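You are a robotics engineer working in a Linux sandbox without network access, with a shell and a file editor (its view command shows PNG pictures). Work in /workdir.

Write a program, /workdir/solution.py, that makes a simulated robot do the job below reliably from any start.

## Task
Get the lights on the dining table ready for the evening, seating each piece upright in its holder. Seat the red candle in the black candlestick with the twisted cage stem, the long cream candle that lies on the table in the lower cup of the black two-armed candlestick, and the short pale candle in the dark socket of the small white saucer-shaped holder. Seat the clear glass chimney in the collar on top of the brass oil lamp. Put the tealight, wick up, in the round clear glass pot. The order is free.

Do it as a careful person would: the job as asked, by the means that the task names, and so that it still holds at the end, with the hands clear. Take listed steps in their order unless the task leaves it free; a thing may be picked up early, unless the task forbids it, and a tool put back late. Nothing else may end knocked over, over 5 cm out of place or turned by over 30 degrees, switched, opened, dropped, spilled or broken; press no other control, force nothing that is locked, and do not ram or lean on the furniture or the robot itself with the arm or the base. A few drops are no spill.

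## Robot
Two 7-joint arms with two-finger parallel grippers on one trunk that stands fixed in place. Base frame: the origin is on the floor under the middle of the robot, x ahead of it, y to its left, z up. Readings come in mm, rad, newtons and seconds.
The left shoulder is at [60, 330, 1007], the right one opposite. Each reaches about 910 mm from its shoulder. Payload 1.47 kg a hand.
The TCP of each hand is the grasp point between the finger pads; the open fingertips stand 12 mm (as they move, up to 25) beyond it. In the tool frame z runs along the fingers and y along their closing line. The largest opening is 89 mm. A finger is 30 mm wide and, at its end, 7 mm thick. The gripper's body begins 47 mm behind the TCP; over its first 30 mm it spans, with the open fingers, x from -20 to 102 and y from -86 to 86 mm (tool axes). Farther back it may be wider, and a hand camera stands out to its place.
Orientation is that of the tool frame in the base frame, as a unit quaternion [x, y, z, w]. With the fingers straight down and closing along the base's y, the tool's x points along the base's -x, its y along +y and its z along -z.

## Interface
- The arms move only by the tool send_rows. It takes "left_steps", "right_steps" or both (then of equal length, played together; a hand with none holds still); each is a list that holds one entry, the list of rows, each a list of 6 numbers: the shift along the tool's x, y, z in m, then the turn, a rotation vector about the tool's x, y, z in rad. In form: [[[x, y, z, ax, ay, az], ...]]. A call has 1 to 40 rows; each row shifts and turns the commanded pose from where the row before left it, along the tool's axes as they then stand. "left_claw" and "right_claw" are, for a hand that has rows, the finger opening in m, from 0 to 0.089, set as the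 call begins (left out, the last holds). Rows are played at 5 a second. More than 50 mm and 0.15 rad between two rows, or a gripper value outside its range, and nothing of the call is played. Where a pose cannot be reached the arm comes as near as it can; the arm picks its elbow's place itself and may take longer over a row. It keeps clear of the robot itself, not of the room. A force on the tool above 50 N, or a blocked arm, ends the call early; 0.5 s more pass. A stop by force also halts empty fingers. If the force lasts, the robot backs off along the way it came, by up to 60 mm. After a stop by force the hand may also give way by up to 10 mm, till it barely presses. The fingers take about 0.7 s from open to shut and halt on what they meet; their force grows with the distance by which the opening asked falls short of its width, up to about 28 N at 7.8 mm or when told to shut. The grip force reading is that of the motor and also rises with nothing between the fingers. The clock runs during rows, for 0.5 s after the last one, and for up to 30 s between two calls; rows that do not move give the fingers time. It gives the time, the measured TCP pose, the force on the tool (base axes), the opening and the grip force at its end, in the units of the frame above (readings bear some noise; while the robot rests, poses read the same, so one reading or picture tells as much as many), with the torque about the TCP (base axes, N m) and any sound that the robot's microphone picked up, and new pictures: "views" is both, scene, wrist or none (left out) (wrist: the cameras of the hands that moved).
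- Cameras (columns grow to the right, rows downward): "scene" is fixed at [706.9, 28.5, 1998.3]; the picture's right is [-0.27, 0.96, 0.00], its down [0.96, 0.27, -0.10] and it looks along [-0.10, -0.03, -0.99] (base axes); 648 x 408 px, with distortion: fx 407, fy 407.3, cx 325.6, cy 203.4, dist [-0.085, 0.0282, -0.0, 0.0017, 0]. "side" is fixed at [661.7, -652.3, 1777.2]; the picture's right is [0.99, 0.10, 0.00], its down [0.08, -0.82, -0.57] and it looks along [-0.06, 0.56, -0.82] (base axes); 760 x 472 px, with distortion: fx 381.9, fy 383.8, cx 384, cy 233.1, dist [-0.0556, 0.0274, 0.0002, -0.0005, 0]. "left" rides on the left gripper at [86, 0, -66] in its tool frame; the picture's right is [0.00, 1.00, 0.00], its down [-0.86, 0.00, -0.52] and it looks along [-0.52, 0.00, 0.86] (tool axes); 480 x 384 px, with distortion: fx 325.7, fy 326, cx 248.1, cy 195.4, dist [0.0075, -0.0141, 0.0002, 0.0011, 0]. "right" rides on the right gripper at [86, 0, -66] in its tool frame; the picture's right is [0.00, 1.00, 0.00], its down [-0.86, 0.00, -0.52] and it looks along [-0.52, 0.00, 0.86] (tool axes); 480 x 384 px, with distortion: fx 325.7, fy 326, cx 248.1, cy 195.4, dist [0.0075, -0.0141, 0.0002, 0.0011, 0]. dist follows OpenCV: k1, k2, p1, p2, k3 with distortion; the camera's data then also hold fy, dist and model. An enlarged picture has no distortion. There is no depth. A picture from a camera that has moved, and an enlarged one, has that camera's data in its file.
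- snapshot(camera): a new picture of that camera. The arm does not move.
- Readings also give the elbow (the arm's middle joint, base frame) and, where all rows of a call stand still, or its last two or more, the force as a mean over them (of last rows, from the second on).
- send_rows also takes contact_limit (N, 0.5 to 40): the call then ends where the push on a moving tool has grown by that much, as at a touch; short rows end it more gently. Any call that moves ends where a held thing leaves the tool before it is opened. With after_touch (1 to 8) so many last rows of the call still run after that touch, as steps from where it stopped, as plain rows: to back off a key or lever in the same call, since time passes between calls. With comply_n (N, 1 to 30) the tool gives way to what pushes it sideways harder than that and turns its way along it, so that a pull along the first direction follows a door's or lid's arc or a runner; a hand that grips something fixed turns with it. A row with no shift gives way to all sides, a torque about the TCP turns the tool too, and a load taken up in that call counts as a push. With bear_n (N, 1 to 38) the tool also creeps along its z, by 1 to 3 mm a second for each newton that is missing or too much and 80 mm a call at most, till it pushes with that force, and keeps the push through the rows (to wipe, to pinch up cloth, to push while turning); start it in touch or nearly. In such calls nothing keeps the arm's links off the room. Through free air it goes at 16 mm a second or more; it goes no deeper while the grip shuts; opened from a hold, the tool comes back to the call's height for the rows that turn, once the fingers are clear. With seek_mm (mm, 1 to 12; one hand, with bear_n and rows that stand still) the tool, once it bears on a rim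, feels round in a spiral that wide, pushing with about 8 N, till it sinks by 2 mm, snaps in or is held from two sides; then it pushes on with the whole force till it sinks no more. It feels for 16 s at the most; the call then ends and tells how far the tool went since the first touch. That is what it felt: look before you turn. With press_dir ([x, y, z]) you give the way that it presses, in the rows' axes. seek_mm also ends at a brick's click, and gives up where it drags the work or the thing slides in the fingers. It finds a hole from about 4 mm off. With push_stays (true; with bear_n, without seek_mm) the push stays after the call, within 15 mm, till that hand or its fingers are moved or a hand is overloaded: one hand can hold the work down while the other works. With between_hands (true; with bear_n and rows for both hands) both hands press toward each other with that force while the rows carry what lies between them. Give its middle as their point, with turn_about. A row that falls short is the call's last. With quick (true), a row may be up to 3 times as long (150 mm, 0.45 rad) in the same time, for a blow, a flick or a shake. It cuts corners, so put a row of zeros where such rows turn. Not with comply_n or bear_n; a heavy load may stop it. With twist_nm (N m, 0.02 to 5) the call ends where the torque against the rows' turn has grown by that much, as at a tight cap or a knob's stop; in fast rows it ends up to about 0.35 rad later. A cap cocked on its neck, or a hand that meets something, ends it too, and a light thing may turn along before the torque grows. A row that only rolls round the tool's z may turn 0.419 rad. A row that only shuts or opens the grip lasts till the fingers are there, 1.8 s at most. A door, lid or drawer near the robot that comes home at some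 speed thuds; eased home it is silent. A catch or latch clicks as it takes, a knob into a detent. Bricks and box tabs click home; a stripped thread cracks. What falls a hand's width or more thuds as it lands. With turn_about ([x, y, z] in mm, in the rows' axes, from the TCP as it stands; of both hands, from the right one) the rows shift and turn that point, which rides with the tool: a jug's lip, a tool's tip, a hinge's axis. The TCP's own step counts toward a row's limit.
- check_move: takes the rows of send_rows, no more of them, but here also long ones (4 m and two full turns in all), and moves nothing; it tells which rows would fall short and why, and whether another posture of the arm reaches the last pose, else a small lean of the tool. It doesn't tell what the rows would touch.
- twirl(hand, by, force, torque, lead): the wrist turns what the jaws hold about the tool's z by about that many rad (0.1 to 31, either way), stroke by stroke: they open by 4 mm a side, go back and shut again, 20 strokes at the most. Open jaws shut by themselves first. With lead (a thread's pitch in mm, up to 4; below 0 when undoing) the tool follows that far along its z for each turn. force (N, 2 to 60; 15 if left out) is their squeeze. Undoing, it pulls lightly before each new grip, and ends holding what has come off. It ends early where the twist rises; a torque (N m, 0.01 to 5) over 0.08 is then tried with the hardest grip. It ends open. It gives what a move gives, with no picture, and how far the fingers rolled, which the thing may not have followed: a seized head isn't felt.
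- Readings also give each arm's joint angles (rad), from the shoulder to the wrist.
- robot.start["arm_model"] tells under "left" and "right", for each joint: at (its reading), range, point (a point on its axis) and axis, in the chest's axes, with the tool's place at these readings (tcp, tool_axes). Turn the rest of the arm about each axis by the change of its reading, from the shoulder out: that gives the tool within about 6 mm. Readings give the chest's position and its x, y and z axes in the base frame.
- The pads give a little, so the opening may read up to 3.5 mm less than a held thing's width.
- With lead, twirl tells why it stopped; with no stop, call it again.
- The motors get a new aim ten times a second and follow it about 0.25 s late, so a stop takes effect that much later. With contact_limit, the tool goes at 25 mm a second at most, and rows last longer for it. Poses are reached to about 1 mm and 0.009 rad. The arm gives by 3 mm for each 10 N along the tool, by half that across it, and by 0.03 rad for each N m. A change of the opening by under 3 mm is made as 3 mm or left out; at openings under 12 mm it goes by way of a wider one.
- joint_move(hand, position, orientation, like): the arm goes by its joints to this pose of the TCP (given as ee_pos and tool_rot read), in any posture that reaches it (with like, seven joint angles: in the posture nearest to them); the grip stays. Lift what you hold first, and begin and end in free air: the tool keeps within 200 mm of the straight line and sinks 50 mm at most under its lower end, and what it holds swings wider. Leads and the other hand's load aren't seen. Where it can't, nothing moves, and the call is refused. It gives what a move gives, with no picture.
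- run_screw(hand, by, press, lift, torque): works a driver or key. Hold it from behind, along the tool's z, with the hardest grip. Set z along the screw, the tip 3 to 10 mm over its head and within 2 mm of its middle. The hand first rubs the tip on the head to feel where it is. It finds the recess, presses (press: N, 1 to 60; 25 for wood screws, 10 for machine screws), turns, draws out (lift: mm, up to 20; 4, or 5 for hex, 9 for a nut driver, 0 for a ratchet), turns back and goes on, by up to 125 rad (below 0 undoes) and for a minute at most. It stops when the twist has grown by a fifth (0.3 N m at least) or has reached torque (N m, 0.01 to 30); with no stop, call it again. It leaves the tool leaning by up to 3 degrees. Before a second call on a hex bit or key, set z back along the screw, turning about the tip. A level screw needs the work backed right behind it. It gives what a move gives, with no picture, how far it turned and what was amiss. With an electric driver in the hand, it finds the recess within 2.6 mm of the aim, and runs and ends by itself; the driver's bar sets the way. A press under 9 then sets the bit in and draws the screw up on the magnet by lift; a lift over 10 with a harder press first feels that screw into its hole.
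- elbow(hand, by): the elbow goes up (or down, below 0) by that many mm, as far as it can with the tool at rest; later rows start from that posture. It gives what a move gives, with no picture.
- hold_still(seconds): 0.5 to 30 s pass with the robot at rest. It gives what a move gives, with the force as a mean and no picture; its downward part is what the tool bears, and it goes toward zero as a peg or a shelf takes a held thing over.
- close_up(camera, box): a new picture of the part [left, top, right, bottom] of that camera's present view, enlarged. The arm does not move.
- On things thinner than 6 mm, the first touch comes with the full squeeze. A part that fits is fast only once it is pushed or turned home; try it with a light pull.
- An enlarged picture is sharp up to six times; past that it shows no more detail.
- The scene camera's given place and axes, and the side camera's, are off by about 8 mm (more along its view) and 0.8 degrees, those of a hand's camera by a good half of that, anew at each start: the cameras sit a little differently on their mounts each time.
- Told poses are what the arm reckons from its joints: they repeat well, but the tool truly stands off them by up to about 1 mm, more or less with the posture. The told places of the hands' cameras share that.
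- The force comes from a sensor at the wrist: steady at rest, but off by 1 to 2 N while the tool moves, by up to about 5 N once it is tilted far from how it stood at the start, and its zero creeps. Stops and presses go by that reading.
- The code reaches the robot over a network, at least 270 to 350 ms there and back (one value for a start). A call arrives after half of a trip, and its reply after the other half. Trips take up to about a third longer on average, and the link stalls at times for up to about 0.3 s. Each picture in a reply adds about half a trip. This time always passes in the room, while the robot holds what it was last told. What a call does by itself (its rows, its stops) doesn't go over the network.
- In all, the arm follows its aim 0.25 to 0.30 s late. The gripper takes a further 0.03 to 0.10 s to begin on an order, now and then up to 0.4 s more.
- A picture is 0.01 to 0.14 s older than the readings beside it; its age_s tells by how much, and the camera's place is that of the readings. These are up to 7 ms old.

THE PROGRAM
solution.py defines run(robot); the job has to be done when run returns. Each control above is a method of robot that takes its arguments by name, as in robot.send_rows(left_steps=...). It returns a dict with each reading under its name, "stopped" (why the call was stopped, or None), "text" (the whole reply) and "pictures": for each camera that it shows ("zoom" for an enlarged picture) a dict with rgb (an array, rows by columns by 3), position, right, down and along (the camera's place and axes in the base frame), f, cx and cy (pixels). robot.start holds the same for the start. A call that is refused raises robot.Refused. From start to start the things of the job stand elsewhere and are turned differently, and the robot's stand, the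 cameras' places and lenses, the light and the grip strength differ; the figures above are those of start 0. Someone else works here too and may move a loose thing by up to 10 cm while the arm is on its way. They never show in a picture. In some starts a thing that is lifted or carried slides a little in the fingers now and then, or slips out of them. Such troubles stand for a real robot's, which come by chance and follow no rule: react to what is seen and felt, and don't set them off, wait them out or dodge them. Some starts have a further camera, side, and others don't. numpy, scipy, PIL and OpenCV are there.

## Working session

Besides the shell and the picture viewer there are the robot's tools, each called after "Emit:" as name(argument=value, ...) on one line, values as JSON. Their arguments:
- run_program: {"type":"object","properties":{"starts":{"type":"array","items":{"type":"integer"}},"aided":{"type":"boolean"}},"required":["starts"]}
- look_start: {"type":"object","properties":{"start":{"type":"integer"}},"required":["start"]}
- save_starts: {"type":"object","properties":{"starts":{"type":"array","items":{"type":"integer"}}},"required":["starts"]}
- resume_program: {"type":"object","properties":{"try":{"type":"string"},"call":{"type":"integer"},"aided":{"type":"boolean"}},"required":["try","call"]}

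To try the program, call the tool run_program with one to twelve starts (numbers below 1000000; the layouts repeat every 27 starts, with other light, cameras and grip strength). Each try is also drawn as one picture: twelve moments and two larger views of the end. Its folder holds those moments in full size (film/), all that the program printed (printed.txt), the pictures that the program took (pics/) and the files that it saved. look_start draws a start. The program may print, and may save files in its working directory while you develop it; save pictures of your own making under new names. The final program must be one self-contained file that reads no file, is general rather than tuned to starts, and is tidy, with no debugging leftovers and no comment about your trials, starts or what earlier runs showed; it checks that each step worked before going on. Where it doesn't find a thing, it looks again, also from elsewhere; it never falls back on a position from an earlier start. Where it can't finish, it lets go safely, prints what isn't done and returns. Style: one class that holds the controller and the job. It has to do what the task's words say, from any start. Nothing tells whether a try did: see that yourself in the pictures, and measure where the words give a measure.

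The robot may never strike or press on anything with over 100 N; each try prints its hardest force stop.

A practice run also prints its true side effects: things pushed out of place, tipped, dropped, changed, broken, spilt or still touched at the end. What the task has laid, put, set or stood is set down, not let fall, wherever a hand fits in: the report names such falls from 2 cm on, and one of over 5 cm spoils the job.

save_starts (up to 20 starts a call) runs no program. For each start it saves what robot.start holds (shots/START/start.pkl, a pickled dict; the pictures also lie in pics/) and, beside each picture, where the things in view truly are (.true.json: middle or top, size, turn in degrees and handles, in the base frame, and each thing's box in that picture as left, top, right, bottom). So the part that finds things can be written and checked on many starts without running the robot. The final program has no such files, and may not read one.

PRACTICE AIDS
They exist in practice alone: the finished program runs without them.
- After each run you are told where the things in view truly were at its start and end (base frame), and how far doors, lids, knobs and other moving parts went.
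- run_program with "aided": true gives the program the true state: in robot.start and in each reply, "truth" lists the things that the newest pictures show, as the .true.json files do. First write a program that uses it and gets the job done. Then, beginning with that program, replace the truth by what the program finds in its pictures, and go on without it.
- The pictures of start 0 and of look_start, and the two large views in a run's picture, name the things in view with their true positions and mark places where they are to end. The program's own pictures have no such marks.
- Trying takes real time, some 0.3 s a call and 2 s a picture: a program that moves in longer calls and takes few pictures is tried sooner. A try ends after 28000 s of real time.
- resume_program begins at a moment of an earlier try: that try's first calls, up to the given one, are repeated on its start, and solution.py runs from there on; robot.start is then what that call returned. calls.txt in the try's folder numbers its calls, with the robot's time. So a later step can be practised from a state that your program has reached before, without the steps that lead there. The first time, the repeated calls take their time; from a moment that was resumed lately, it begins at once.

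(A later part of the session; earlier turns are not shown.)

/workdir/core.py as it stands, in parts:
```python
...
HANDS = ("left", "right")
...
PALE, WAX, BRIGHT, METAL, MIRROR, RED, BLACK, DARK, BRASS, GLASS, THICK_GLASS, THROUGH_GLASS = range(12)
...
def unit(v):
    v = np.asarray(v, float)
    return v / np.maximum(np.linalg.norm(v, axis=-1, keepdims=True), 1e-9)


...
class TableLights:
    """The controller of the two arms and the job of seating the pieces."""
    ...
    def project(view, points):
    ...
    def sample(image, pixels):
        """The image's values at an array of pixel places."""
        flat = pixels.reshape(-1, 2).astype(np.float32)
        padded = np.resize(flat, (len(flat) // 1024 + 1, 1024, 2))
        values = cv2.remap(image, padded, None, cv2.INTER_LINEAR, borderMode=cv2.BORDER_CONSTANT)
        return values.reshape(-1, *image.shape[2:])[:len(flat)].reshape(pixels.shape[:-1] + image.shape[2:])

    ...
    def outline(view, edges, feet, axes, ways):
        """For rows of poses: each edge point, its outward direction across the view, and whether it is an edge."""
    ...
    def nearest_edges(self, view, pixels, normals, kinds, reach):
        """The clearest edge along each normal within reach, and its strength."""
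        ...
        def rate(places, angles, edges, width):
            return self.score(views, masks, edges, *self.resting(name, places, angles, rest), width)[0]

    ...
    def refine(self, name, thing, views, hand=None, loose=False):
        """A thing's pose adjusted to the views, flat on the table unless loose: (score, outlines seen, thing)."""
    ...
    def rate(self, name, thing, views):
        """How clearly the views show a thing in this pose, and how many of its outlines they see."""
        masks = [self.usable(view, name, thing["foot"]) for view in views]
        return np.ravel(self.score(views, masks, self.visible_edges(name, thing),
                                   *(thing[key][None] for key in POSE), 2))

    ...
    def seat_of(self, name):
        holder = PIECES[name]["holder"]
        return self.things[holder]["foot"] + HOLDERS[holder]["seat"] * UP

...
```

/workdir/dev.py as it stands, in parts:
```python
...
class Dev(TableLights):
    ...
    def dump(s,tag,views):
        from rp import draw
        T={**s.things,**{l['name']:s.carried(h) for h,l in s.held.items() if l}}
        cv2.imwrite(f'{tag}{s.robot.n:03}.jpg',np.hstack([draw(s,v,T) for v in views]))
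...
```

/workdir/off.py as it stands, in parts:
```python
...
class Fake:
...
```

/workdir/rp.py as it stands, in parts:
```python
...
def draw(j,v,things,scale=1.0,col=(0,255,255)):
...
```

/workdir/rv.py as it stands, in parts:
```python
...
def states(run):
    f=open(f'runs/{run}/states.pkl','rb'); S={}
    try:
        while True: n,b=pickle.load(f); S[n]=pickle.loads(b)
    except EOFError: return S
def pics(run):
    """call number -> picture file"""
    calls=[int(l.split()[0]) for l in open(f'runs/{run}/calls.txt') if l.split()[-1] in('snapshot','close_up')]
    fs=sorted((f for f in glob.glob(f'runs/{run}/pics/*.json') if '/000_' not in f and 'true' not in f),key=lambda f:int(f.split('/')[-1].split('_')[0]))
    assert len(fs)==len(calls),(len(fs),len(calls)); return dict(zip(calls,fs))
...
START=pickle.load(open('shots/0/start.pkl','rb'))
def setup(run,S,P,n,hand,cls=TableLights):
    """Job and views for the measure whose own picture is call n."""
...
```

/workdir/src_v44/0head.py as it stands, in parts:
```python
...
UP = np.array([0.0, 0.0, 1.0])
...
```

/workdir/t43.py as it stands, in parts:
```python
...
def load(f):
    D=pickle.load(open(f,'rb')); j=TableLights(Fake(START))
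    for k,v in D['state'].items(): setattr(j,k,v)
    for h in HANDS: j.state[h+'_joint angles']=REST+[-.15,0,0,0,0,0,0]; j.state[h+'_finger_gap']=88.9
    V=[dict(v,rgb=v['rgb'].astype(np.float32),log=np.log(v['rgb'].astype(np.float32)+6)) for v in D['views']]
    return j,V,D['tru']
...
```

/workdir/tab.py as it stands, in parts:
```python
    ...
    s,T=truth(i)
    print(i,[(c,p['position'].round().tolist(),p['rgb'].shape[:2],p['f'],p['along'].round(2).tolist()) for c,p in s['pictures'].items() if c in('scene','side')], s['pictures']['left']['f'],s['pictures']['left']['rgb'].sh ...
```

```bash
cd /workdir && ls runs | tail -30; cat runs/050_start144/dev.txt | head -60; cat runs/050_start144/printed.txt; python3 rv.py
```

```text
043_start7
044_start146
044_start147
044_start148
044_start149
044_start151
044_start204
045_start152
045_start153
045_start154
045_start155
045_start156
045_start157
046_start158
046_start159
046_start160
046_start161
046_start162
046_start163
046_start164
046_start165
048_start160
049_start148
049_start149
049_start161
049_start177
050_start143
050_start144
050_start161
050_start177
[314 620s] ---- pour (array([ 642., -317.,  768.]), 0, -178.0)
[316 620s] pinch (np.float64(9.798477200037947), 'right', (np.float64(0.021375239429134423), -1, np.float64(0.5235987755982988)), array([ 0.05,  0.56, -0.32,  2.38, -0.46, -0.92,  0.44]), array([ 30.95, 146.77,  -0.  ]))
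[331 664s]    out (array([ 690., -187.,  823.]), 97, -1.0) (array([ 691., -192.,  858.]), 0, -144.0) (array([627., -64., 767.]), 180, -71.0)
[345 698s] poured (array([ 643., -323.,  768.]), 0, -179.0) (array([627., -64., 767.]), 180, -71.0)
[375 753s]   find tealight 0.89 (array([628.45, -63.96, 765.72]), array([ 0.,  0., -1.])) (array([627., -64., 767.]), 180, -71.0)
[375 753s] looked 758.2 516.0 missing set()
[377 753s] direct tealight (np.float64(1.64), 'left')
[377 753s] direct tealight (np.float64(1.55), 'right')
[377 753s] relay (np.float64(3.53), 'right')
[377 753s] take tealight right 33.0 6 16.0 [ 0.32  0.79  0.29  2.19  0.41 -0.89 -0.31]
[389 783s]  took True 36.4
[389 783s] lay down right
[394 796s]   stopped send_rows stopped in row 18 (right hand): the force on the tool changed by as much as
[402 808s] direct tealight (np.float64(1.55), 'right')
[402 808s] direct tealight (np.float64(0.81), 'right')
[402 808s] direct tealight (np.float64(1.55), 'right')
[402 808s] relay (np.float64(3.42), 'right')
[402 808s] take tealight right 25.0 7.5 180.0 [0.25 0.72 0.02 1.54 0.4  1.14 0.84]
[413 836s]  took True 36.0
[413 836s] lay down right
[416 844s]   stopped send_rows stopped in row 11 (right hand): the force on the tool changed by as much as
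[425 858s] direct tealight (np.float64(0.81), 'right')
[425 858s] take tealight right 68.0 5 30.0 [ 0.21  0.46  0.18  2.17 -0.1   0.14 -0.07]
[436 879s]  took True 36.4
[445 898s]   stopped send_rows stopped in row 29 (right hand): the force on the tool changed by as much as
[445 898s]  lower 23.9 [-0.1, 0.1, 0.7]
[454 912s] ---- pour (array([ 643., -322.,  768.]), 0, -179.0)
[456 912s] pinch (np.float64(9.799724730430736), 'right', (np.float64(0.01296608739556889), -1, np.float64(0.5235987755982988)), array([ 0.05,  0.56, -0.33,  2.39, -0.46, -0.92,  0.44]), array([ 32.18, 146.51,  -0.  ]))
[471 953s]    out (array([ 693., -190.,  821.]), 97, 27.0) (array([ 691., -199.,  858.]), 0, -145.0) (array([599., -17., 767.]), 180, 7.0)
[485 987s] poured (array([ 640., -328.,  768.]), 0, -180.0) (array([599., -17., 767.]), 180, 7.0)
[515 1039s]   find tealight 0.86 (array([599.74, -16.51, 765.72]), array([ 0.,  0., -1.])) (array([599., -17., 767.]), 180, 7.0)
[515 1039s] looked 758.2 516.0 missing set()
[517 1039s] direct tealight (np.float64(1.65), 'left')
[517 1039s] direct tealight (np.float64(1.55), 'right')
[517 1039s] relay (np.float64(3.27), 'right')
[517 1039s] take tealight right 33.0 6 32.0 [ 0.35  0.76  0.18  2.26  0.01 -0.85 -0.15]
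[529 1070s]  took True 36.4
[529 1070s] lay down right
[533 1081s]   stopped send_rows stopped in row 18 (right hand): the force on the tool changed by as much as
[541 1093s] direct tealight (np.float64(1.55), 'right')
[541 1093s] direct tealight (np.float64(0.81), 'right')
[541 1093s] direct tealight (np.float64(1.55), 'right')
[541 1093s] relay (np.float64(3.42), 'right')
[541 1093s] take tealight right 25.0 7.5 180.0 [0.25 0.72 0.02 1.54 0.4  1.14 0.84]
[552 1121s]  took True 36.0
[552 1121s] lay down right
[555 1129s]   stopped send_rows stopped in row 11 (right hand): the force on the tool changed by as much as
[564 1144s] direct tealight (np.float64(0.81), 'right')
[564 1144s] take tealight right 68.0 5 30.0 [ 0.22  0.45  0.18  2.19 -0.12  0.14 -0.04]
[575 1166s]  took True 36.0
[584 1183s]   stopped send_rows stopped in row 30 (right hand): the force on the tool changed by as much as
[584 1183s]  lower 23.4 [0.2, -0.4, 1.0]
Setback: the chimney is not seen in its holder
Setback: no hand can take the chimney and seat it
Setback: no hand can take the chimney and seat it
Setback: no hand can take the chimney and seat it
Setback: no hand can take the chimney and seat it
Not seated: chimney
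{'short candle', 'red candle', 'cream candle', 'tealight'} (array([ 651., -322.,  775.]), 0, 8.0) (array([ 643., -322.,  768.]), 0, -179.0)
{'short candle', 'red candle', 'cream candle', 'tealight'} (array([ 648., -327.,  775.]), 0, -38.0) (array([ 640., -328.,  768.]), 0, 180.0)
50 True [741.47 -50.71 758.22] -> [740.35 -46.98 758.18] logged [740.12 -45.41 759.36] 0.4 0.44 [40.16  0.87  0.01 -0.11 -0.  ] [(np.float64(0.11), np.float64(0.52)), (np.float64(0.4), np.float64(0.44)), (np.float64(0.37), np.float64(0.53)), (np.float64(0.38), np.float64(0.5))]
53 True [740.12 -45.41 759.36] -> [738.96 -44.75 759.89] logged [738.8  -44.67 759.78] 0.51 0.54 [-0.42 -0.1  -0.   -0.05 -0.  ] [(np.float64(0.51), np.float64(0.54)), (np.float64(0.51), np.float64(0.48)), (np.float64(0.42), np.float64(0.54)), (np.float64(0.43), np.float64(0.51))]
58 True [738.8  -44.67 759.78] -> [737.14 -44.86 760.38] logged [737.33 -44.81 760.22] 0.48 0.51 [-0.   -0.28  0.01  0.04  0.  ] [(np.float64(0.48), np.float64(0.51)), (np.float64(0.48), np.float64(0.53)), (np.float64(0.4), np.float64(0.5)), (np.float64(0.39), np.float64(0.55))]
70 True [737.5  -42.29 759.42] -> [736.06 -39.14 759.58] logged [736.71 -39.04 759.95] 0.47 0.44 [-0.41  0.35 -0.    0.01  0.  ] [(np.float64(0.42), np.float64(0.42)), (np.float64(0.47), np.float64(0.44)), (np.float64(0.42), np.float64(0.42)), (np.float64(0.36), np.float64(0.43))]
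83 True [736.81 -33.45 760.37] -> [735.86 -29.54 761.44] logged [735.98 -29.57 761.46] 0.55 0.45 [-0.28 -0.29 -0.    0.01 -0.  ] [(np.float64(0.55), np.float64(0.45)), (np.float64(0.5), np.float64(0.47)), (np.float64(0.47), np.float64(0.49)), (np.float64(0.47), np.float64(0.48))]
101 True [735.95 -21.39 766.05] -> [733.34 -20.05 764.87] logged [733.65 -18.01 765.55] 0.5 0.42 [ 2.69  1.65  0.01 -0.04 -0.  ] [(np.float64(0.5), np.float64(0.42)), (np.float64(0.38), np.float64(0.42)), (np.float64(0.47), np.float64(0.42)), (np.float64(0.47), np.float64(0.42))]
```

View /workdir/v/b144.png

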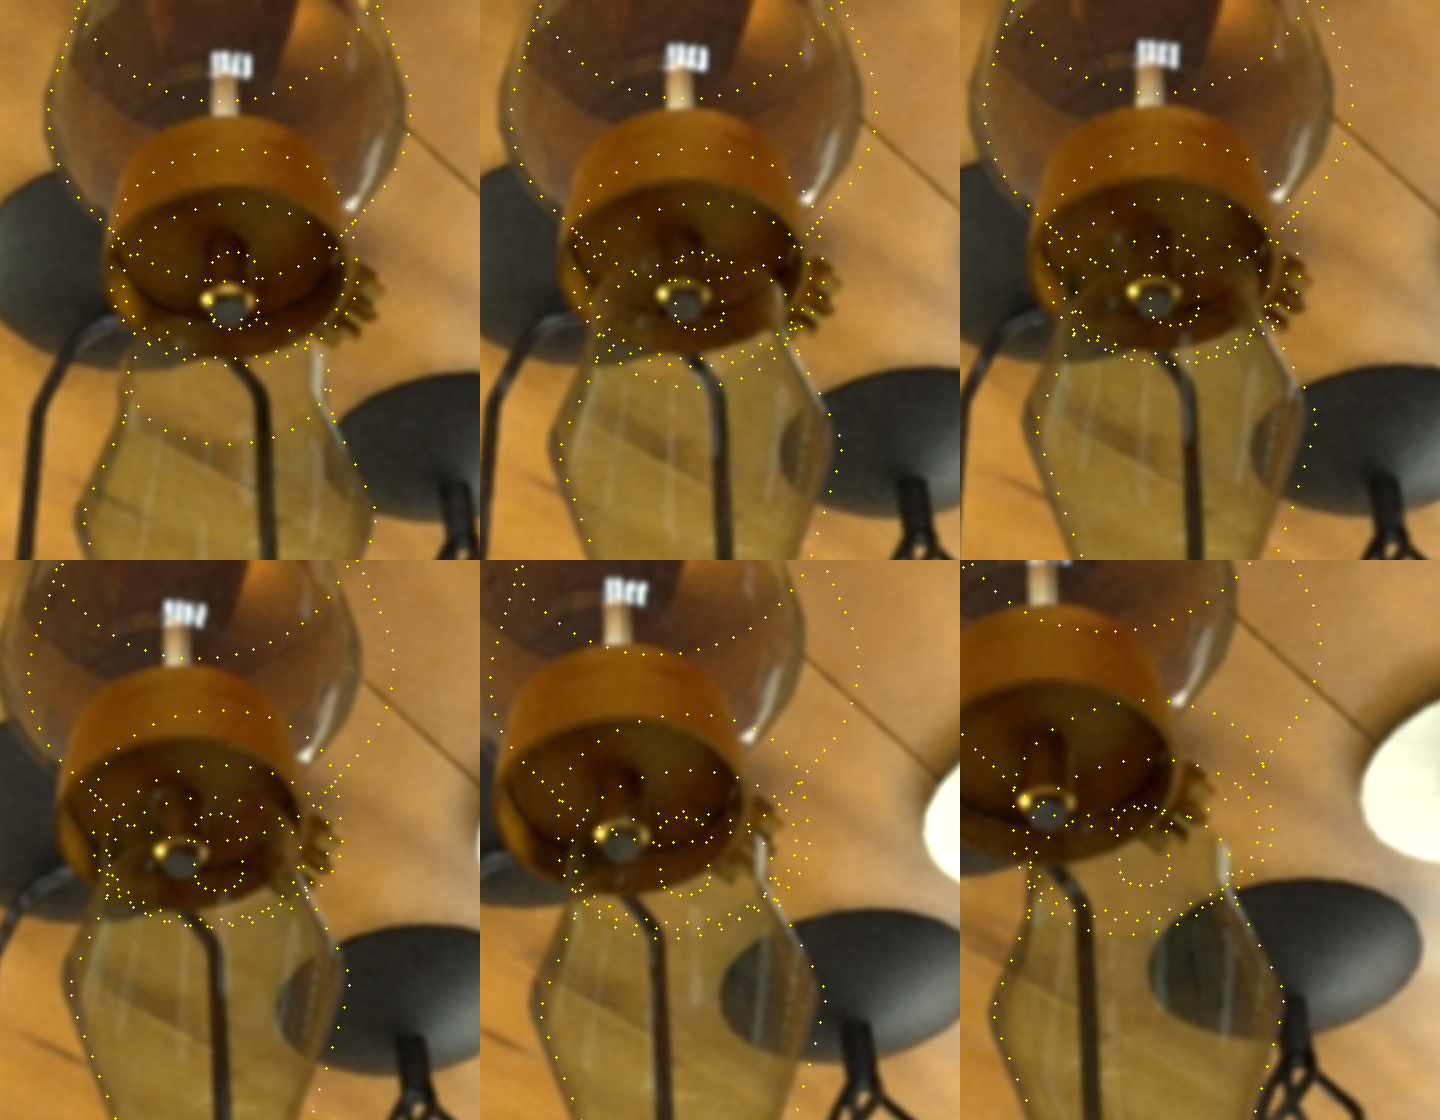

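```bash
cd /workdir && cat rp.py mm.py; sed -n 108,122p src/3c_find.py; ls runs/050_start144/pics | head -70 | tr '\n' ' '
```

```text
import pickle,numpy as np,time,sys,glob,cv2
from rec import read
from core import *
from off import things_from, Fake
from mont import grid
np.set_printoptions(precision=2,suppress=True,linewidth=200)
def rundir(a): return sorted(glob.glob('runs/*'))[-1] if a=='-' else sorted(glob.glob('runs/'+a))[-1]
def views_of(run,upto=None,cls=TableLights):
    L=read(rundir(run)+'/log.pkl'); j=cls(Fake(L[0][2])); views=[]
    for i,(n,k,r) in enumerate(L[1:upto],1):
        if not isinstance(r,dict): continue
        j.state.update(r)
        if n in('snapshot','close_up'):
            v=j.make_view(k['camera'],list(r['pictures'].values())[0]); v['i']=i; views.append(v)
    return j,views,L
def draw(j,v,things,scale=1.0,col=(0,255,255)):
    im=np.ascontiguousarray(v['rgb'][...,::-1].clip(0,255).astype(np.uint8)); im=cv2.resize(im,None,fx=scale,fy=scale,interpolation=cv2.INTER_CUBIC)
    for n,t in things.items():
        p,a,ok=j.outline(v,j.edges[n],t['foot'][None],t['axis'][None],t.get('way',UP)[None])
        p=p[0][ok[0]]; p=p[(p-v['at'])@v['axes'][:,2]>10]
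        for q in j.project(v,p):
            q=((q+.5)*scale-.5).round().astype(int)
            if 0<=q[0]<im.shape[1] and 0<=q[1]<im.shape[0]: cv2.circle(im,tuple(map(int,q)),0 if scale<1.5 else 1,col,-1)
    return im
def calibrated(run):
    j,views,L=views_of(run); j.mounts,j.table,d=pickle.load(open(rundir(run)+'/cal.pkl','rb'))
    views=[j.corrected(v,j.mounts[v['camera']]+(d[k] if k<len(d) else 0)) for k,v in enumerate(views)]
    j.table_edge=j.find_table_edge(views[:12])
    from tab import truth
    T=things_from(list(truth(int(run.split('start')[1]))[1].values()))
    return j,views,L,T
import cv2,numpy as np,sys
d,out,cols=sys.argv[1],sys.argv[2],int(sys.argv[3]); fs=sys.argv[4:]; w=1440//cols; h=int(w*.9); ims=[]
for f in fs:
    im=cv2.imread(f'runs/{d}/pics/{f}.png'); k=min(w/im.shape[1],h/im.shape[0]); im=cv2.resize(im,None,fx=k,fy=k,interpolation=cv2.INTER_AREA)
    c=np.zeros((h,w,3),np.uint8); c[:im.shape[0],:im.shape[1]]=im[:h,:w]; cv2.putText(c,f,(4,16),0,.6,(255,255,255),2); ims.append(c)
ims+=[0*ims[0]]*(-len(ims)%cols)
cv2.imwrite(out,np.vstack([np.hstack(ims[i:i+cols]) for i in range(0,len(ims),cols)]))
                inner, outer = (self.project(view, points + sign * width * across) for sign in (-1, 1))
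                seen = valid & (self.sample(mask, inner) + self.sample(mask, outer) > 1.99)
                inside, outside = self.sample(view["log"], inner), self.sample(view["log"], outer)
                total[part] += (self.evidence(inside, inside - outside, edges[:, 7]).clip(-1, 1) * seen).sum(1)
                count[part] += seen.sum(1)
                full[part] = np.maximum(full[part], valid.sum(1))
        return total / np.maximum(count, 0.45 * full * len(views) ** 0.5 + 1), count / np.maximum(full, 1)

    def nearest_edges(self, view, pixels, normals, kinds, reach):
        """The clearest edge along each normal within reach, and its strength."""
        offsets = np.arange(-reach - 1.5, reach + 1.6, 0.5)
        profile = self.sample(view["rgb"], pixels[:, None] + offsets[:, None] * normals[:, None]) + 6
        level = np.sqrt(profile.min(1, keepdims=True) * profile.max(1, keepdims=True))
        strength = self.evidence(np.log(profile[:, :-4]), (profile[:, :-4] - profile[:, 4:]) / level, kinds[:, None])
        offsets = offsets[2:-2]
000_left.json 000_left.png 000_right.json 000_right.png 000_scene.json 000_scene.png 000_side.json 000_side.png 006_left.json 006_left.png 009_left.json 009_left.png 011_left.json 011_left.png 014_left.json 014_left.png 016_left.json 016_left.png 023_right.json 023_right.png 025_right.json 025_right.png 028_right.json 028_right.png 030_right.json 030_right.png 033_right.json 033_right.png 037_zoom.json 037_zoom.png 038_zoom.json 038_zoom.png 039_zoom.json 039_zoom.png 041_zoom.json 041_zoom.png 045_zoom.json 045_zoom.png 046_zoom.json 046_zoom.png 047_left.json 047_left.png 050_left.json 050_left.png 058_zoom.json 058_zoom.png 059_zoom.json 059_zoom.png 060_left.json 060_left.png 064_left.json 064_left.png 065_zoom.json 065_zoom.png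 068_left.json 068_left.png 069_zoom.json 069_zoom.png 074_left.json 074_left.png 075_zoom.json 075_zoom.png 079_left.json 079_left.png 080_zoom.json 080_zoom.png 082_left.json 082_left.png 083_zoom.json 083_zoom.png 
```

```bash
cd /workdir && head -50 mset.py mlib.py mc.py mj.py; cat rec.py; ls -la runs/*/log.pkl | awk '{print $5,$9}' | awk '$1>1000000' | tail -60; df -h . | tail -1
```

```text
==> mset.py <==
"""collect first-measure moments into a data set"""
from replay import *
from rp import *
import re
out=pickle.load(open('mset.pkl','rb')) if os.path.exists('mset.pkl') else {}
for d in sorted(sum((glob.glob('runs/'+a) for a in sys.argv[1:]),[])):
    r=d[5:]; f=d+'/dev.txt' if os.path.exists(d+'/dev.txt') else d+'/printed.txt'
    lines=open(f).read().split('\n'); L,at,view=load(r); prev=''
    seen=set()
    for l in lines:
        if ' measure ' in l and ' measure ' not in prev:
            i=int(l[1:].split()[0]); j=at(i); h=[h for h in HANDS if j.held[h]][0]; n=j.held[h]['name']
            if n not in seen and L[i-1][0]=='snapshot':
                seen.add(n)
                out[r,i]=dict(start={k:v for k,v in L[0][2].items()},state={k:v for k,v in j.state.items() if k!='pictures'},keys={k:getattr(j,k) for k in KEYS if hasattr(j,k)},pics=[(L[k][1]['camera'],list(L[k][2]['pictures'].values())[0]) for k in (i-1,i)],truth=L[i-1][2].get('truth',[])+L[i][2].get('truth',[]),hand=h,name=n)
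        prev=l
pickle.dump(out,open('mset.pkl','wb')); print([(k,v['name']) for k,v in out.items()])

==> mlib.py <==
from replay import *
from rp import *
from off import NAMES
def cases(cls=TableLights):
    for k,c in pickle.load(open('mset.pkl','rb')).items():
        j=cls(Fake(c['start'])); j.state.update(c['state'])
        for a,b in c['keys'].items(): setattr(j,a,b)
        V=[j.make_view(*p) for p in c['pics']]
        mid=j.middle(c['name'],j.carried(c['hand'])); T=[t for t in c['truth'] if 'centre' in t and 'tilt' in t]
        t=min(T,key=lambda t:np.linalg.norm(t['centre']-mid))
        s=min([t for t in c['truth'] if 'top' in t],key=lambda t:np.linalg.norm(t['top']-j.seat_of(c['name'])))
        yield k,j,V,c['hand'],c['name'],t,s

==> mc.py <==
from off import *
import os
np.set_printoptions(precision=0,suppress=True,linewidth=200)
def case(i,name,seed,spin=0.15):
    rng=np.random.default_rng([i,seed,list(PIECES).index(name)])
    j=job(i); j.table_edge=j.things['lamp']['foot'][0]-232
    for t in j.things.values(): t.setdefault('way',UP)
    for n in PIECES:
        if n==name: break
        j.things[n]=dict(foot=j.seat_of(n),axis=UP.copy(),way=UP)
    th=j.things[name]
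    for _ in range(200):
        new=j.nudged(name,th,heading(rng.uniform(0,6.283))*rng.uniform(50,100),UP*rng.normal()*spin)
        pts=new['foot']+np.linspace(0,PIECES[name]['length'],12)[:,None]*new['axis']
        free=j.distance_to(j.standing(name),pts).min()-PIECES[name]['radius']
        if free>3 and pts[:,0].min()>j.table_edge+25: break
    j.things[name]=new
    return j,new,free
if __name__=='__main__':
  part,names,seeds=int(sys.argv[1]),sys.argv[2].split(','),eval(sys.argv[3])
  spin=float(sys.argv[4]) if len(sys.argv)>4 else .15
  for i in range(part,27,2):
    for name in names:
      for seed in seeds:
        j,th,free=case(i,name,seed,spin); t=time.time()
        p=j.plan_direct(name,th); r=None
        if not p or (p[0]>4 and th['axis'][2]<.7): r=j.plan_relay(name,th)
        print('FAIL' if not(p or r) else 'relay' if r else 'ok',i,name,seed,j.middle(name,th)[:2],th['axis'][:2]*100,round(free),p and round(p[0],1),r and round(r[0],1),round(time.time()-t),flush=True)

==> mj.py <==
import sys,glob,cv2
from mont import grid
from rp import rundir
fs=sorted(sum((glob.glob(rundir(sys.argv[1])+'/'+p+'.jpg') for p in sys.argv[3:]),[])); ims=[]
for f in fs:
    im=cv2.imread(f); cv2.putText(im,f.split('/')[-1][:-4],(5,20),0,0.6,(0,255,0),2); ims.append(im)
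cv2.imwrite('v/m.png',grid(ims,int(sys.argv[2])))
import pickle
class Rec:
    """Wraps the robot and logs all calls."""
    def __init__(s,r): s._r=r; s.start=r.start; s.Refused=r.Refused; s._f=open('log.pkl','wb'); pickle.dump(('start',{},r.start),s._f); s._f.flush(); s.n=0
    def __getattr__(s,n):
        def f(**kw):
            try: rep=getattr(s._r,n)(**kw)
            except s._r.Refused as e:
                pickle.dump((n,kw,str(e)),s._f); s._f.flush(); s.n+=1; raise
            s.n+=1; pickle.dump((n,kw,rep),s._f); s._f.flush(); return rep
        return f
def read(path):
    out=[]
    with open(path,'rb') as f:
        while True:
            try: out.append(pickle.load(f))
            except EOFError: return out
23321334 runs/007_start0/log.pkl
10197306 runs/008_start0/log.pkl
10195831 runs/008_start1/log.pkl
10197290 runs/009_start2/log.pkl
10195031 runs/009_start3/log.pkl
10197636 runs/009_start4/log.pkl
10196832 runs/009_start5/log.pkl
10197305 runs/009_start6/log.pkl
10197026 runs/009_start7/log.pkl
2985020 runs/010_start0/log.pkl
2994822 runs/011_start0/log.pkl
36580461 runs/012_start0/log.pkl
18965464 runs/015_start3/log.pkl
36960533 runs/026_start123/log.pkl
25411652 runs/026_start42/log.pkl
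25414208 runs/026_start69/log.pkl
25414855 runs/028_start123/log.pkl
25414779 runs/028_start15/log.pkl
25414658 runs/028_start42/log.pkl
25414752 runs/028_start69/log.pkl
25414847 runs/028_start96/log.pkl
19448455 runs/029_start22/log.pkl
19454776 runs/029_start25/log.pkl
19452908 runs/029_start7/log.pkl
17831402 runs/031_start125/log.pkl
32465762 runs/032_start1000/log.pkl
14542794 runs/032_start1001/log.pkl
32468384 runs/032_start1002/log.pkl
13630702 runs/037_start140/log.pkl
2981908 runs/038_start1001/log.pkl
2981913 runs/038_start1008/log.pkl
2981916 runs/038_start1015/log.pkl
2981902 runs/038_start177/log.pkl
9385426 runs/040_start177/log.pkl
2981916 runs/041_start1015/log.pkl
2981903 runs/041_start141/log.pkl
20074960 runs/042_start177/log.pkl
25426104 runs/043_start150/log.pkl
25423059 runs/043_start177/log.pkl
19455226 runs/043_start3/log.pkl
19458135 runs/043_start7/log.pkl
2981910 runs/049_start148/log.pkl
2981916 runs/049_start149/log.pkl
2981906 runs/049_start161/log.pkl
2981902 runs/049_start177/log.pkl
2981901 runs/050_start143/log.pkl
2981910 runs/050_start144/log.pkl
2981906 runs/050_start161/log.pkl
2981902 runs/050_start177/log.pkl
/dev/vda        252G  4.6G   77G   6% /
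```

```bash
cd /workdir && cat tab.py | head -30; ls runs/*/states.pkl | wc -l; ls runs/*/states.pkl | tr '\n' ' '; ls shots | tr '\n' ' '; cat > t50.py <<'E'
from rv import *
from tab import truth
import itertools
def measures(run):
    S=states(run); P=pics(run); out=[]
    for n in sorted(P):
        if n+1 in P and n in S and n+2 in S:
            for h in HANDS:
                if S[n]['held'][h] and P[n].endswith(h+'.json') and P[n+1].endswith('zoom.json'):
                    B=json.load(open(P[n+1]))
                    if B['position'][2]<1900 and S[n]['held'][h]['name']!='tealight': out.append((n,h,S[n]['held'][h]['name']))
    return S,P,out
if __name__=='__main__':
  for d in sorted(glob.glob('runs/*/states.pkl')):
    run=d.split('/')[1]
    try: S,P,M=measures(run)
    except Exception as e: print(run,'ERR',repr(e)[:60]); continue
    print(run,[(n,name[:3]) for n,h,name in M])
E
python3 t50.py 2>&1 | cut -c1-260 | tail -70
```

```text
import json,pickle,sys
import numpy as np
def truth(i):
    s=pickle.load(open(f'shots/{i}/start.pkl','rb'))
    T={}
    for c in s['pictures']:
        for t in json.load(open(f'shots/{i}/pics/000_{c}.true.json'))['things']:
            n=t['name']; key=(n,tuple(t.get('centre',t.get('top'))))
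            T[key]=t
    return s,T
if __name__=='__main__':
  for i in range(40):
    s,T=truth(i)
    print(i,' '.join(f"{k[0].split()[0][:4]}({k[1][0]:.0f},{k[1][1]:.0f},{k[1][2]:.0f}|{t['yaw']:.0f})" for k,t in T.items()))
  for i in range(40):
    s,T=truth(i)
    print(i,[(c,p['position'].round().tolist(),p['rgb'].shape[:2],p['f'],p['along'].round(2).tolist()) for c,p in s['pictures'].items() if c in('scene','side')], s['pictures']['left']['f'],s['pictures']['left']['rgb'].shape)
103
runs/013_start0/states.pkl runs/014_start0/states.pkl runs/014_start1/states.pkl runs/014_start2/states.pkl runs/014_start3/states.pkl runs/015_start0/states.pkl runs/015_start1/states.pkl runs/015_start2/states.pkl runs/015_start3/states.pkl runs/017_start1/states.pkl runs/017_start3/states.pkl runs/017_start4/states.pkl runs/017_start5/states.pkl runs/017_start6/states.pkl runs/017_start7/states.pkl runs/018_start10/states.pkl runs/018_start11/states.pkl runs/018_start12/states.pkl runs/018_start13/states.pkl runs/018_start14/states.pkl runs/018_start15/states.pkl runs/018_start16/states.pkl runs/018_start17/states.pkl runs/018_start8/states.pkl runs/018_start9/states.pkl runs/019_start15/states.pkl runs/019_start18/states.pkl runs/019_start19/states.pkl runs/019_start20/states.pkl runs/019_start21/states.pkl runs/019_start22/states.pkl runs/019_start23/states.pkl runs/019_start24/states.pkl runs/019_start25/states.pkl runs/019_start26/states.pkl runs/020_start28/states.pkl runs/020_start31/states.pkl runs/020_start34/states.pkl runs/020_start37/states.pkl runs/020_start40/states.pkl runs/020_start42/states.pkl runs/020_start43/states.pkl runs/020_start46/states.pkl runs/020_start49/states.pkl runs/020_start51/states.pkl runs/020_start52/states.pkl runs/020_start53/states.pkl runs/021_start54/states.pkl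 runs/021_start56/states.pkl runs/021_start57/states.pkl runs/021_start59/states.pkl runs/022_start51/states.pkl runs/022_start54/states.pkl runs/022_start56/states.pkl runs/022_start57/states.pkl runs/022_start59/states.pkl runs/025_start123/states.pkl runs/026_start123/states.pkl runs/026_start42/states.pkl runs/026_start69/states.pkl runs/027_start22/states.pkl runs/027_start25/states.pkl runs/028_start123/states.pkl runs/028_start15/states.pkl runs/028_start42/states.pkl runs/028_start69/states.pkl runs/028_start96/states.pkl runs/029_start22/states.pkl runs/029_start25/states.pkl runs/029_start7/states.pkl runs/031_start125/states.pkl runs/031_start126/states.pkl runs/032_start1000/states.pkl runs/032_start1001/states.pkl runs/032_start1002/states.pkl runs/033_start123/states.pkl runs/033_start125/states.pkl runs/033_start126/states.pkl runs/033_start129/states.pkl runs/036_start140/states.pkl runs/036_start177/states.pkl runs/037_start140/states.pkl runs/038_start1001/states.pkl runs/038_start1008/states.pkl runs/038_start1015/states.pkl runs/038_start177/states.pkl runs/040_start177/states.pkl runs/041_start1015/states.pkl runs/041_start141/states.pkl runs/042_start177/states.pkl runs/043_start150/states.pkl runs/043_start177/states.pkl runs/043_start3/states.pkl runs/043_start7/states.pkl runs/048_start160/states.pkl runs/049_start148/states.pkl runs/049_start149/states.pkl runs/049_start161/states.pkl runs/049_start177/states.pkl runs/050_start143/states.pkl runs/050_start144/states.pkl runs/050_start161/states.pkl runs/050_start177/states.pkl 0 1 10 11 12 13 14 15 16 160 17 177 18 19 2 20 21 22 23 24 25 26 27 28 29 3 30 31 32 33 34 35 36 37 38 39 4 5 6 7 8 9 019_start25 ERR AssertionError((0, 100))
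019_start26 ERR AssertionError((0, 91))
020_start28 ERR AssertionError((0, 91))
020_start31 ERR AssertionError((0, 109))
020_start34 ERR AssertionError((0, 91))
020_start37 ERR AssertionError((0, 97))
020_start40 ERR AssertionError((0, 91))
020_start42 ERR AssertionError((0, 135))
020_start43 ERR AssertionError((0, 91))
020_start46 ERR AssertionError((0, 95))
020_start49 ERR AssertionError((0, 91))
020_start51 ERR AssertionError((0, 480))
020_start52 ERR AssertionError((0, 91))
020_start53 ERR AssertionError((0, 97))
021_start54 ERR AssertionError((0, 118))
021_start56 ERR AssertionError((0, 104))
021_start57 ERR AssertionError((0, 75))
021_start59 ERR AssertionError((0, 75))
022_start51 ERR AssertionError((0, 67))
022_start54 ERR AssertionError((0, 61))
022_start56 ERR AssertionError((0, 81))
022_start57 ERR AssertionError((0, 104))
022_start59 ERR AssertionError((0, 78))
025_start123 ERR AssertionError((0, 91))
026_start123 ERR AssertionError((0, 51))
026_start42 ERR AssertionError((0, 33))
026_start69 ERR AssertionError((0, 33))
027_start22 ERR AssertionError((0, 78))
027_start25 ERR AssertionError((0, 69))
028_start123 ERR AssertionError((0, 33))
028_start15 ERR AssertionError((0, 33))
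028_start42 ERR AssertionError((0, 33))
028_start69 ERR AssertionError((0, 33))
028_start96 ERR AssertionError((0, 33))
029_start22 ERR AssertionError((0, 25))
029_start25 ERR AssertionError((0, 25))
029_start7 ERR AssertionError((0, 25))
031_start125 ERR AssertionError((0, 23))
031_start126 ERR AssertionError((0, 91))
032_start1000 ERR AssertionError((0, 46))
032_start1001 ERR AssertionError((0, 18))
032_start1002 ERR AssertionError((0, 46))
033_start123 ERR AssertionError((0, 123))
033_start125 ERR AssertionError((0, 95))
033_start126 ERR AssertionError((0, 91))
033_start129 ERR AssertionError((0, 91))
036_start140 ERR AssertionError((0, 75))
036_start177 ERR AssertionError((0, 265))
037_start140 []
038_start1001 [(51, 'chi'), (54, 'chi'), (86, 'sho'), (89, 'sho'), (124, 'red'), (127, 'red'), (178, 'cre'), (181, 'cre')]
038_start1008 [(50, 'chi'), (53, 'chi'), (84, 'sho'), (87, 'sho'), (120, 'red'), (123, 'red'), (178, 'cre'), (181, 'cre')]
038_start1015 [(50, 'chi'), (53, 'chi'), (85, 'sho'), (88, 'sho'), (123, 'red'), (126, 'red'), (178, 'cre'), (181, 'cre')]
038_start177 [(51, 'chi'), (54, 'chi'), (97, 'sho'), (100, 'sho'), (134, 'red'), (137, 'red'), (189, 'cre'), (192, 'cre')]
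040_start177 ERR AssertionError((15, 133))
041_start1015 []
041_start141 []
042_start177 ERR AssertionError((27, 145))
043_start150 []
043_start177 []
043_start3 []
043_start7 []
048_start160 ERR AssertionError((45, 150))
049_start148 [(51, 'chi'), (54, 'chi'), (85, 'sho'), (88, 'sho'), (120, 'red'), (123, 'red'), (176, 'cre'), (179, 'cre')]
049_start149 [(50, 'chi'), (53, 'chi'), (85, 'sho'), (88, 'sho'), (122, 'red'), (125, 'red'), (177, 'cre'), (180, 'cre')]
049_start161 [(51, 'chi'), (54, 'chi'), (85, 'sho'), (88, 'sho'), (120, 'red'), (123, 'red'), (175, 'cre'), (178, 'cre')]
049_start177 [(51, 'chi'), (54, 'chi'), (85, 'sho'), (88, 'sho'), (121, 'red'), (124, 'red'), (177, 'cre'), (180, 'cre')]
050_start143 [(50, 'chi'), (53, 'chi'), (58, 'chi'), (90, 'sho'), (93, 'sho'), (130, 'red'), (133, 'red'), (184, 'cre'), (187, 'cre')]
050_start144 [(50, 'chi'), (53, 'chi'), (58, 'chi'), (62, 'chi'), (65, 'chi'), (70, 'chi'), (74, 'chi'), (79, 'chi'), (83, 'chi'), (87, 'chi'), (92, 'chi'), (97, 'chi'), (101, 'chi'), (105, 'chi'), (109, 'chi'), (113, 'chi'), (176, 'sho'), (179, 'sho'), (211, 
050_start161 [(51, 'chi'), (54, 'chi'), (85, 'sho'), (88, 'sho'), (120, 'red'), (123, 'red'), (175, 'cre'), (178, 'cre')]
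050_start177 [(51, 'chi'), (54, 'chi'), (85, 'sho'), (88, 'sho'), (122, 'red'), (125, 'red'), (176, 'cre'), (179, 'cre')]
```

```bash
cd /workdir && cat > t51.py <<'E'
from t50 import *
ims=[]
for run,n,h in (('050_start144',50,'left'),('049_start148',51,None),('049_start149',50,None),('050_start143',50,None),('038_start1008',50,None),('038_start1015',50,None)):
    S,P,M=measures(run); h=[m[1] for m in M if m[0]==n][0]
    j,V=setup(run,S,P,n,h); v=V[1]
    sc,seen,t=j.refine('lamp',j.things['lamp'],[v],v['camera'])
    print(run,h,j.things['lamp']['foot'],t['foot'],round(sc,2),round(seen,2), 'own',np.array(j.rate('lamp',j.things['lamp'],V[:1])))
    v['rgb']=v['rgb']*1.5
    im=draw(j,v,{'lamp':t},3); c=((j.project(v,t['foot']+120*UP))*3).astype(int)
    im=np.pad(im,((400,400),(400,400),(0,0)))[c[1]+400-280:c[1]+400+280,c[0]+400-240:c[0]+400+240]; ims.append(im)
cv2.imwrite('v/c.png',np.vstack([np.hstack(ims[:3]),np.hstack(ims[3:])]))
E
python3 t51.py
```

```text
050_start144 left [741.47 -50.71 758.22] [740.68 -48.86 758.22] 0.57 0.76 own [0. 0.]
049_start148 right [740.41 -48.   759.24] [742.05 -50.53 759.24] 0.76 0.63 own [0. 0.]
049_start149 left [739.41  -0.   758.35] [741.13   1.22 758.35] 0.58 0.76 own [0. 0.]
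050_start143 left [789.63  -0.69 760.11] [791.23   0.45 760.11] 0.55 0.77 own [0. 0.]
038_start1008 left [739.83 -49.38 759.93] [741.18 -47.4  759.93] 0.57 0.76 own [0. 0.]
038_start1015 left [738.39  -0.51 759.98] [740.55   0.72 759.98] 0.67 0.59 own [0. 0.]
```

View /workdir/v/c.png

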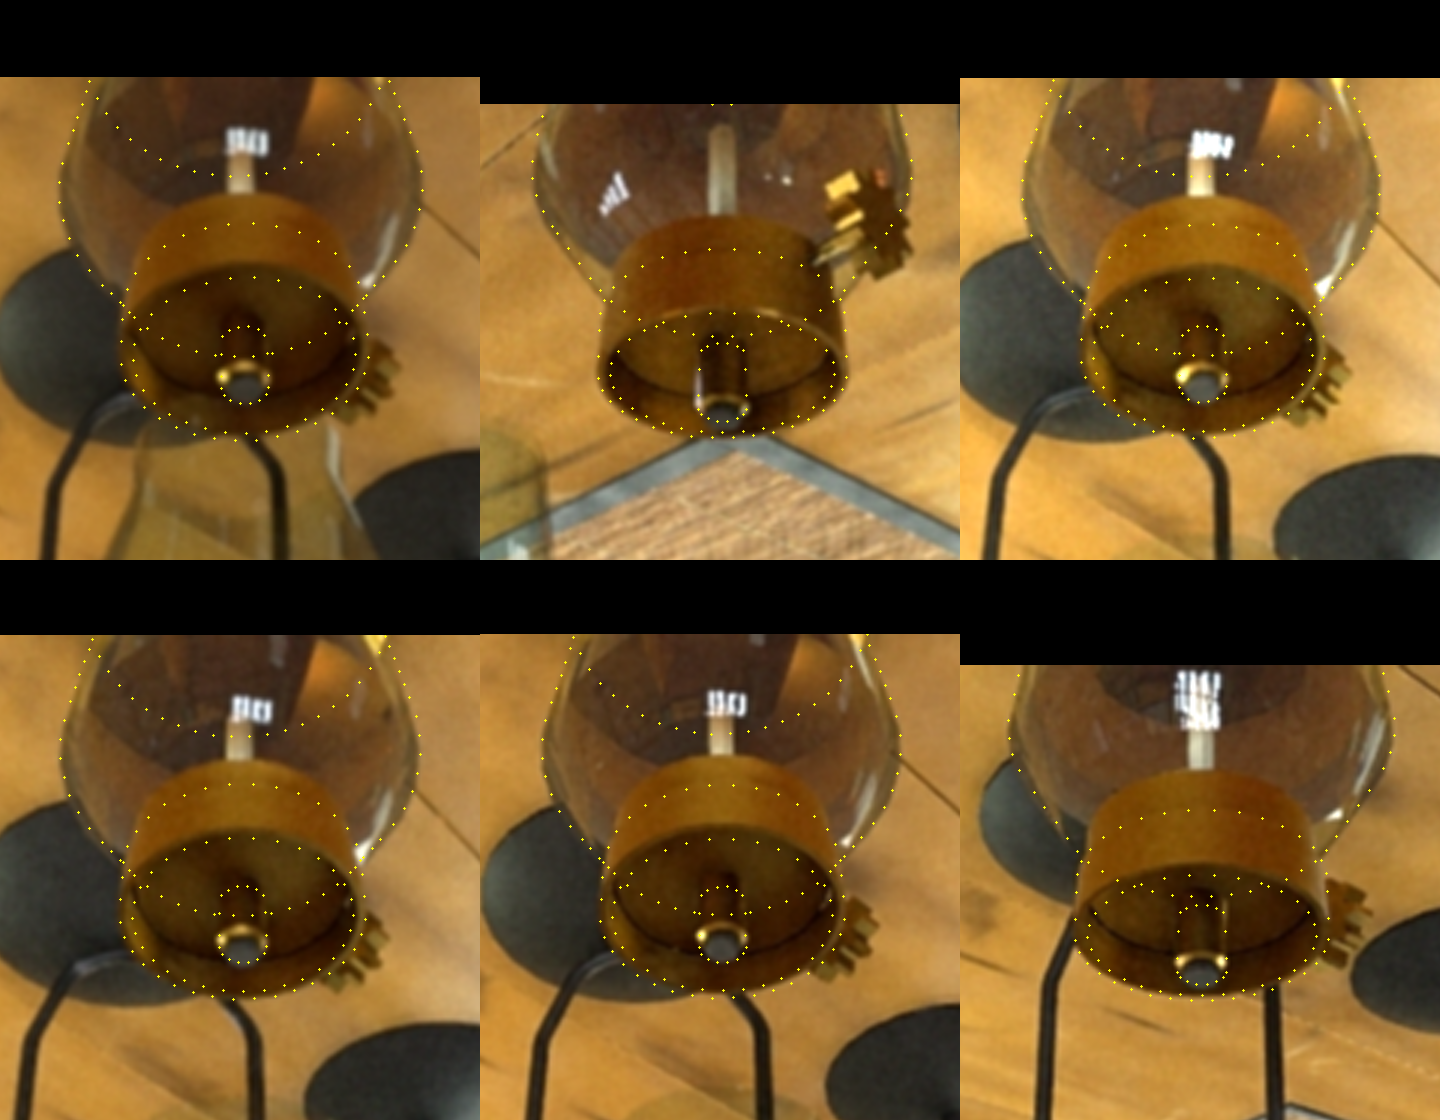

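```bash
cd /workdir && cat > t52.py <<'E'
"""Fit the lamp's model rings to side views."""
from t50 import *
import core
RUNS=['038_start1001','038_start1008','038_start1015','038_start177','049_start148','049_start149','049_start161','049_start177','050_start143','050_start144','050_start161','050_start177']
C=[]
for run in RUNS:
    S,P,M=measures(run)
    for n,h,name in M:
        if name=='chimney' and n<56: C.append((run,n,h,*setup(run,S,P,n,h)))
pickle.dump([(r,n,h,j.things['lamp'],[{k:x for k,x in v.items() if k!='log'} for v in V]) for r,n,h,j,V in C],open('lampviews.pkl','wb'))
for r,n,h,j,V in C:
    v=V[1]; d=v['at']-j.seat_of('chimney')
    print(r,n,'dip',np.degrees(np.arcsin(d[2]/np.linalg.norm(d))).round(),np.linalg.norm(d).round(),'own',np.array(j.rate('lamp',j.things['lamp'],V[:1])),np.array(j.rate('lamp',j.things['lamp'],V[1:])))
# radial profile pictures: unwrap the near side
ims=[]
for r,n,h,j,V in [C[k] for k in (0,2,4,8,10,16)]:
    v=V[1]; sc,seen,t=j.refine('lamp',j.things['lamp'],[v],v['camera'])
    to=unit((v['at']-t['foot'])*(1,1,0)); be=np.cross(UP,to)
    s=np.arange(-65,65,.28); z=np.arange(190,50,-.28)
    pts=t['foot']+s[None,:,None]*be+z[:,None,None]*UP
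    im=(j.sample(v['rgb'],j.project(v,pts))*1.5).clip(0,255).astype(np.uint8)[...,::-1].copy()
    ims.append(im)
cv2.imwrite('v/c.png',np.vstack([np.hstack(ims[:3]),np.hstack(ims[3:])]))
E
python3 t52.py
```

```text
038_start1001 51 dip 34.0 333.0 own [0. 0.] [0.55 0.59]
038_start1001 54 dip 34.0 332.0 own [0.08 0.04] [0.65 0.61]
038_start1008 50 dip 45.0 350.0 own [0. 0.] [0.56 0.76]
038_start1008 53 dip 44.0 351.0 own [0.15 0.07] [0.56 0.75]
038_start1015 50 dip 33.0 334.0 own [0. 0.] [0.66 0.6 ]
038_start1015 53 dip 33.0 334.0 own [0.05 0.02] [0.68 0.59]
038_start177 51 dip 34.0 329.0 own [0. 0.] [0.7  0.64]
038_start177 54 dip 34.0 329.0 own [0.31 0.15] [0.72 0.64]
049_start148 51 dip 34.0 334.0 own [0. 0.] [0.68 0.64]
049_start148 54 dip 33.0 334.0 own [0.17 0.08] [0.69 0.63]
049_start149 50 dip 45.0 348.0 own [0. 0.] [0.6  0.75]
049_start149 53 dip 45.0 347.0 own [0.22 0.1 ] [0.54 0.75]
049_start161 51 dip 45.0 338.0 own [0. 0.] [0.57 0.75]
049_start161 54 dip 44.0 339.0 own [0.17 0.09] [0.55 0.76]
049_start177 51 dip 34.0 328.0 own [0. 0.] [0.74 0.64]
049_start177 54 dip 34.0 329.0 own [0.26 0.12] [0.69 0.64]
050_start143 50 dip 45.0 348.0 own [0. 0.] [0.53 0.75]
050_start143 53 dip 45.0 346.0 own [0.17 0.08] [0.51 0.75]
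050_start144 50 dip 45.0 347.0 own [0. 0.] [0.54 0.75]
050_start144 53 dip 45.0 348.0 own [0. 0.] [0.48 0.75]
050_start161 51 dip 45.0 338.0 own [0. 0.] [0.56 0.75]
050_start161 54 dip 44.0 340.0 own [0.16 0.08] [0.5  0.76]
050_start177 51 dip 34.0 329.0 own [0. 0.] [0.71 0.64]
050_start177 54 dip 34.0 328.0 own [0.25 0.12] [0.75 0.64]
```

```bash
cd /workdir && cat > t53.py <<'E'
"""Joint fit of the collar's rings over the side views."""
from rv import *
import core
C=pickle.load(open('lampviews.pkl','rb')); C=[c for c in C if c[1]<52]
j=TableLights(Fake(START))
for c in C:
    for v in c[4]: v['log']=np.log(v['rgb']+6)
B=BRASS
G=[dict(n='rim out',r=34.5,z=152,f=1,b=0,a=-30),dict(n='rim near',r=33,z=152,f=2,b=0,a=-30),dict(n='bottom',r=31,z=122,f=1,b=30,a=0.1),dict(n='floor',r=33,z=140,f=0,b=0,a=0),dict(n='wick',r=6.5,z=162,f=1,b=0,a=-30)]
T=[j.refine('lamp',c[3],[c[4][1]],c[4][1]['camera'])[2] for c in C]
def ring(g,r,z): return np.array([(r,z,2*np.pi*(k+.5)/48,g['b'],g['a'],g['f'],0,B) for k in range(48)])
for it in range(4):
  for g in G:
    A,b=[],[]
    for c,t in zip(C,T):
        v=c[4][1]
        def tr(r,z):
            p,a,ok=j.outline(v,ring(g,r,z),t['foot'][None],UP[None],UP[None]); px=j.project(v,p[0]); return px,unit(j.project(v,p[0]+a[0])-px),ok[0]
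        px,nr,ok=tr(g['r'],g['z']); f,s=j.nearest_edges(v,px,nr,np.full(48,B),3.5); ok&=s>.4
        J=np.column_stack([((tr(g['r']+.1,g['z'])[0]-px)*nr).sum(1),((tr(g['r'],g['z']+.1)[0]-px)*nr).sum(1)])*10
        A.append(J[ok]); b.append(((f-px)*nr).sum(1)[ok])
    A,b=np.vstack(A),np.concatenate(b); x=least_squares(lambda x:A@x-b,[0,0],loss='cauchy',f_scale=.6).x
    g['r']+=x[0]; g['z']+=x[1]
    if it==3: print(g,len(b),np.median(np.abs(A@x-b)))
E
python3 t53.py
```

```text
{'n': 'rim out', 'r': np.float64(34.866767832333764), 'z': np.float64(150.83278870000527), 'f': 1, 'b': 0, 'a': -30} 312 0.46199994964911656
{'n': 'rim near', 'r': np.float64(32.53276015807089), 'z': np.float64(149.93831190045654), 'f': 2, 'b': 0, 'a': -30} 264 0.8028529986475812
{'n': 'bottom', 'r': np.float64(30.877591926730116), 'z': np.float64(119.95819916423133), 'f': 1, 'b': 30, 'a': 0.1} 252 0.696679246208215
{'n': 'floor', 'r': np.float64(32.91006657326427), 'z': np.float64(137.5001820344538), 'f': 0, 'b': 0, 'a': 0} 309 0.8719645990814817
{'n': 'wick', 'r': np.float64(4.33282851524838), 'z': np.float64(164.89894671029862), 'f': 1, 'b': 0, 'a': -30} 288 0.48946240964819243
```

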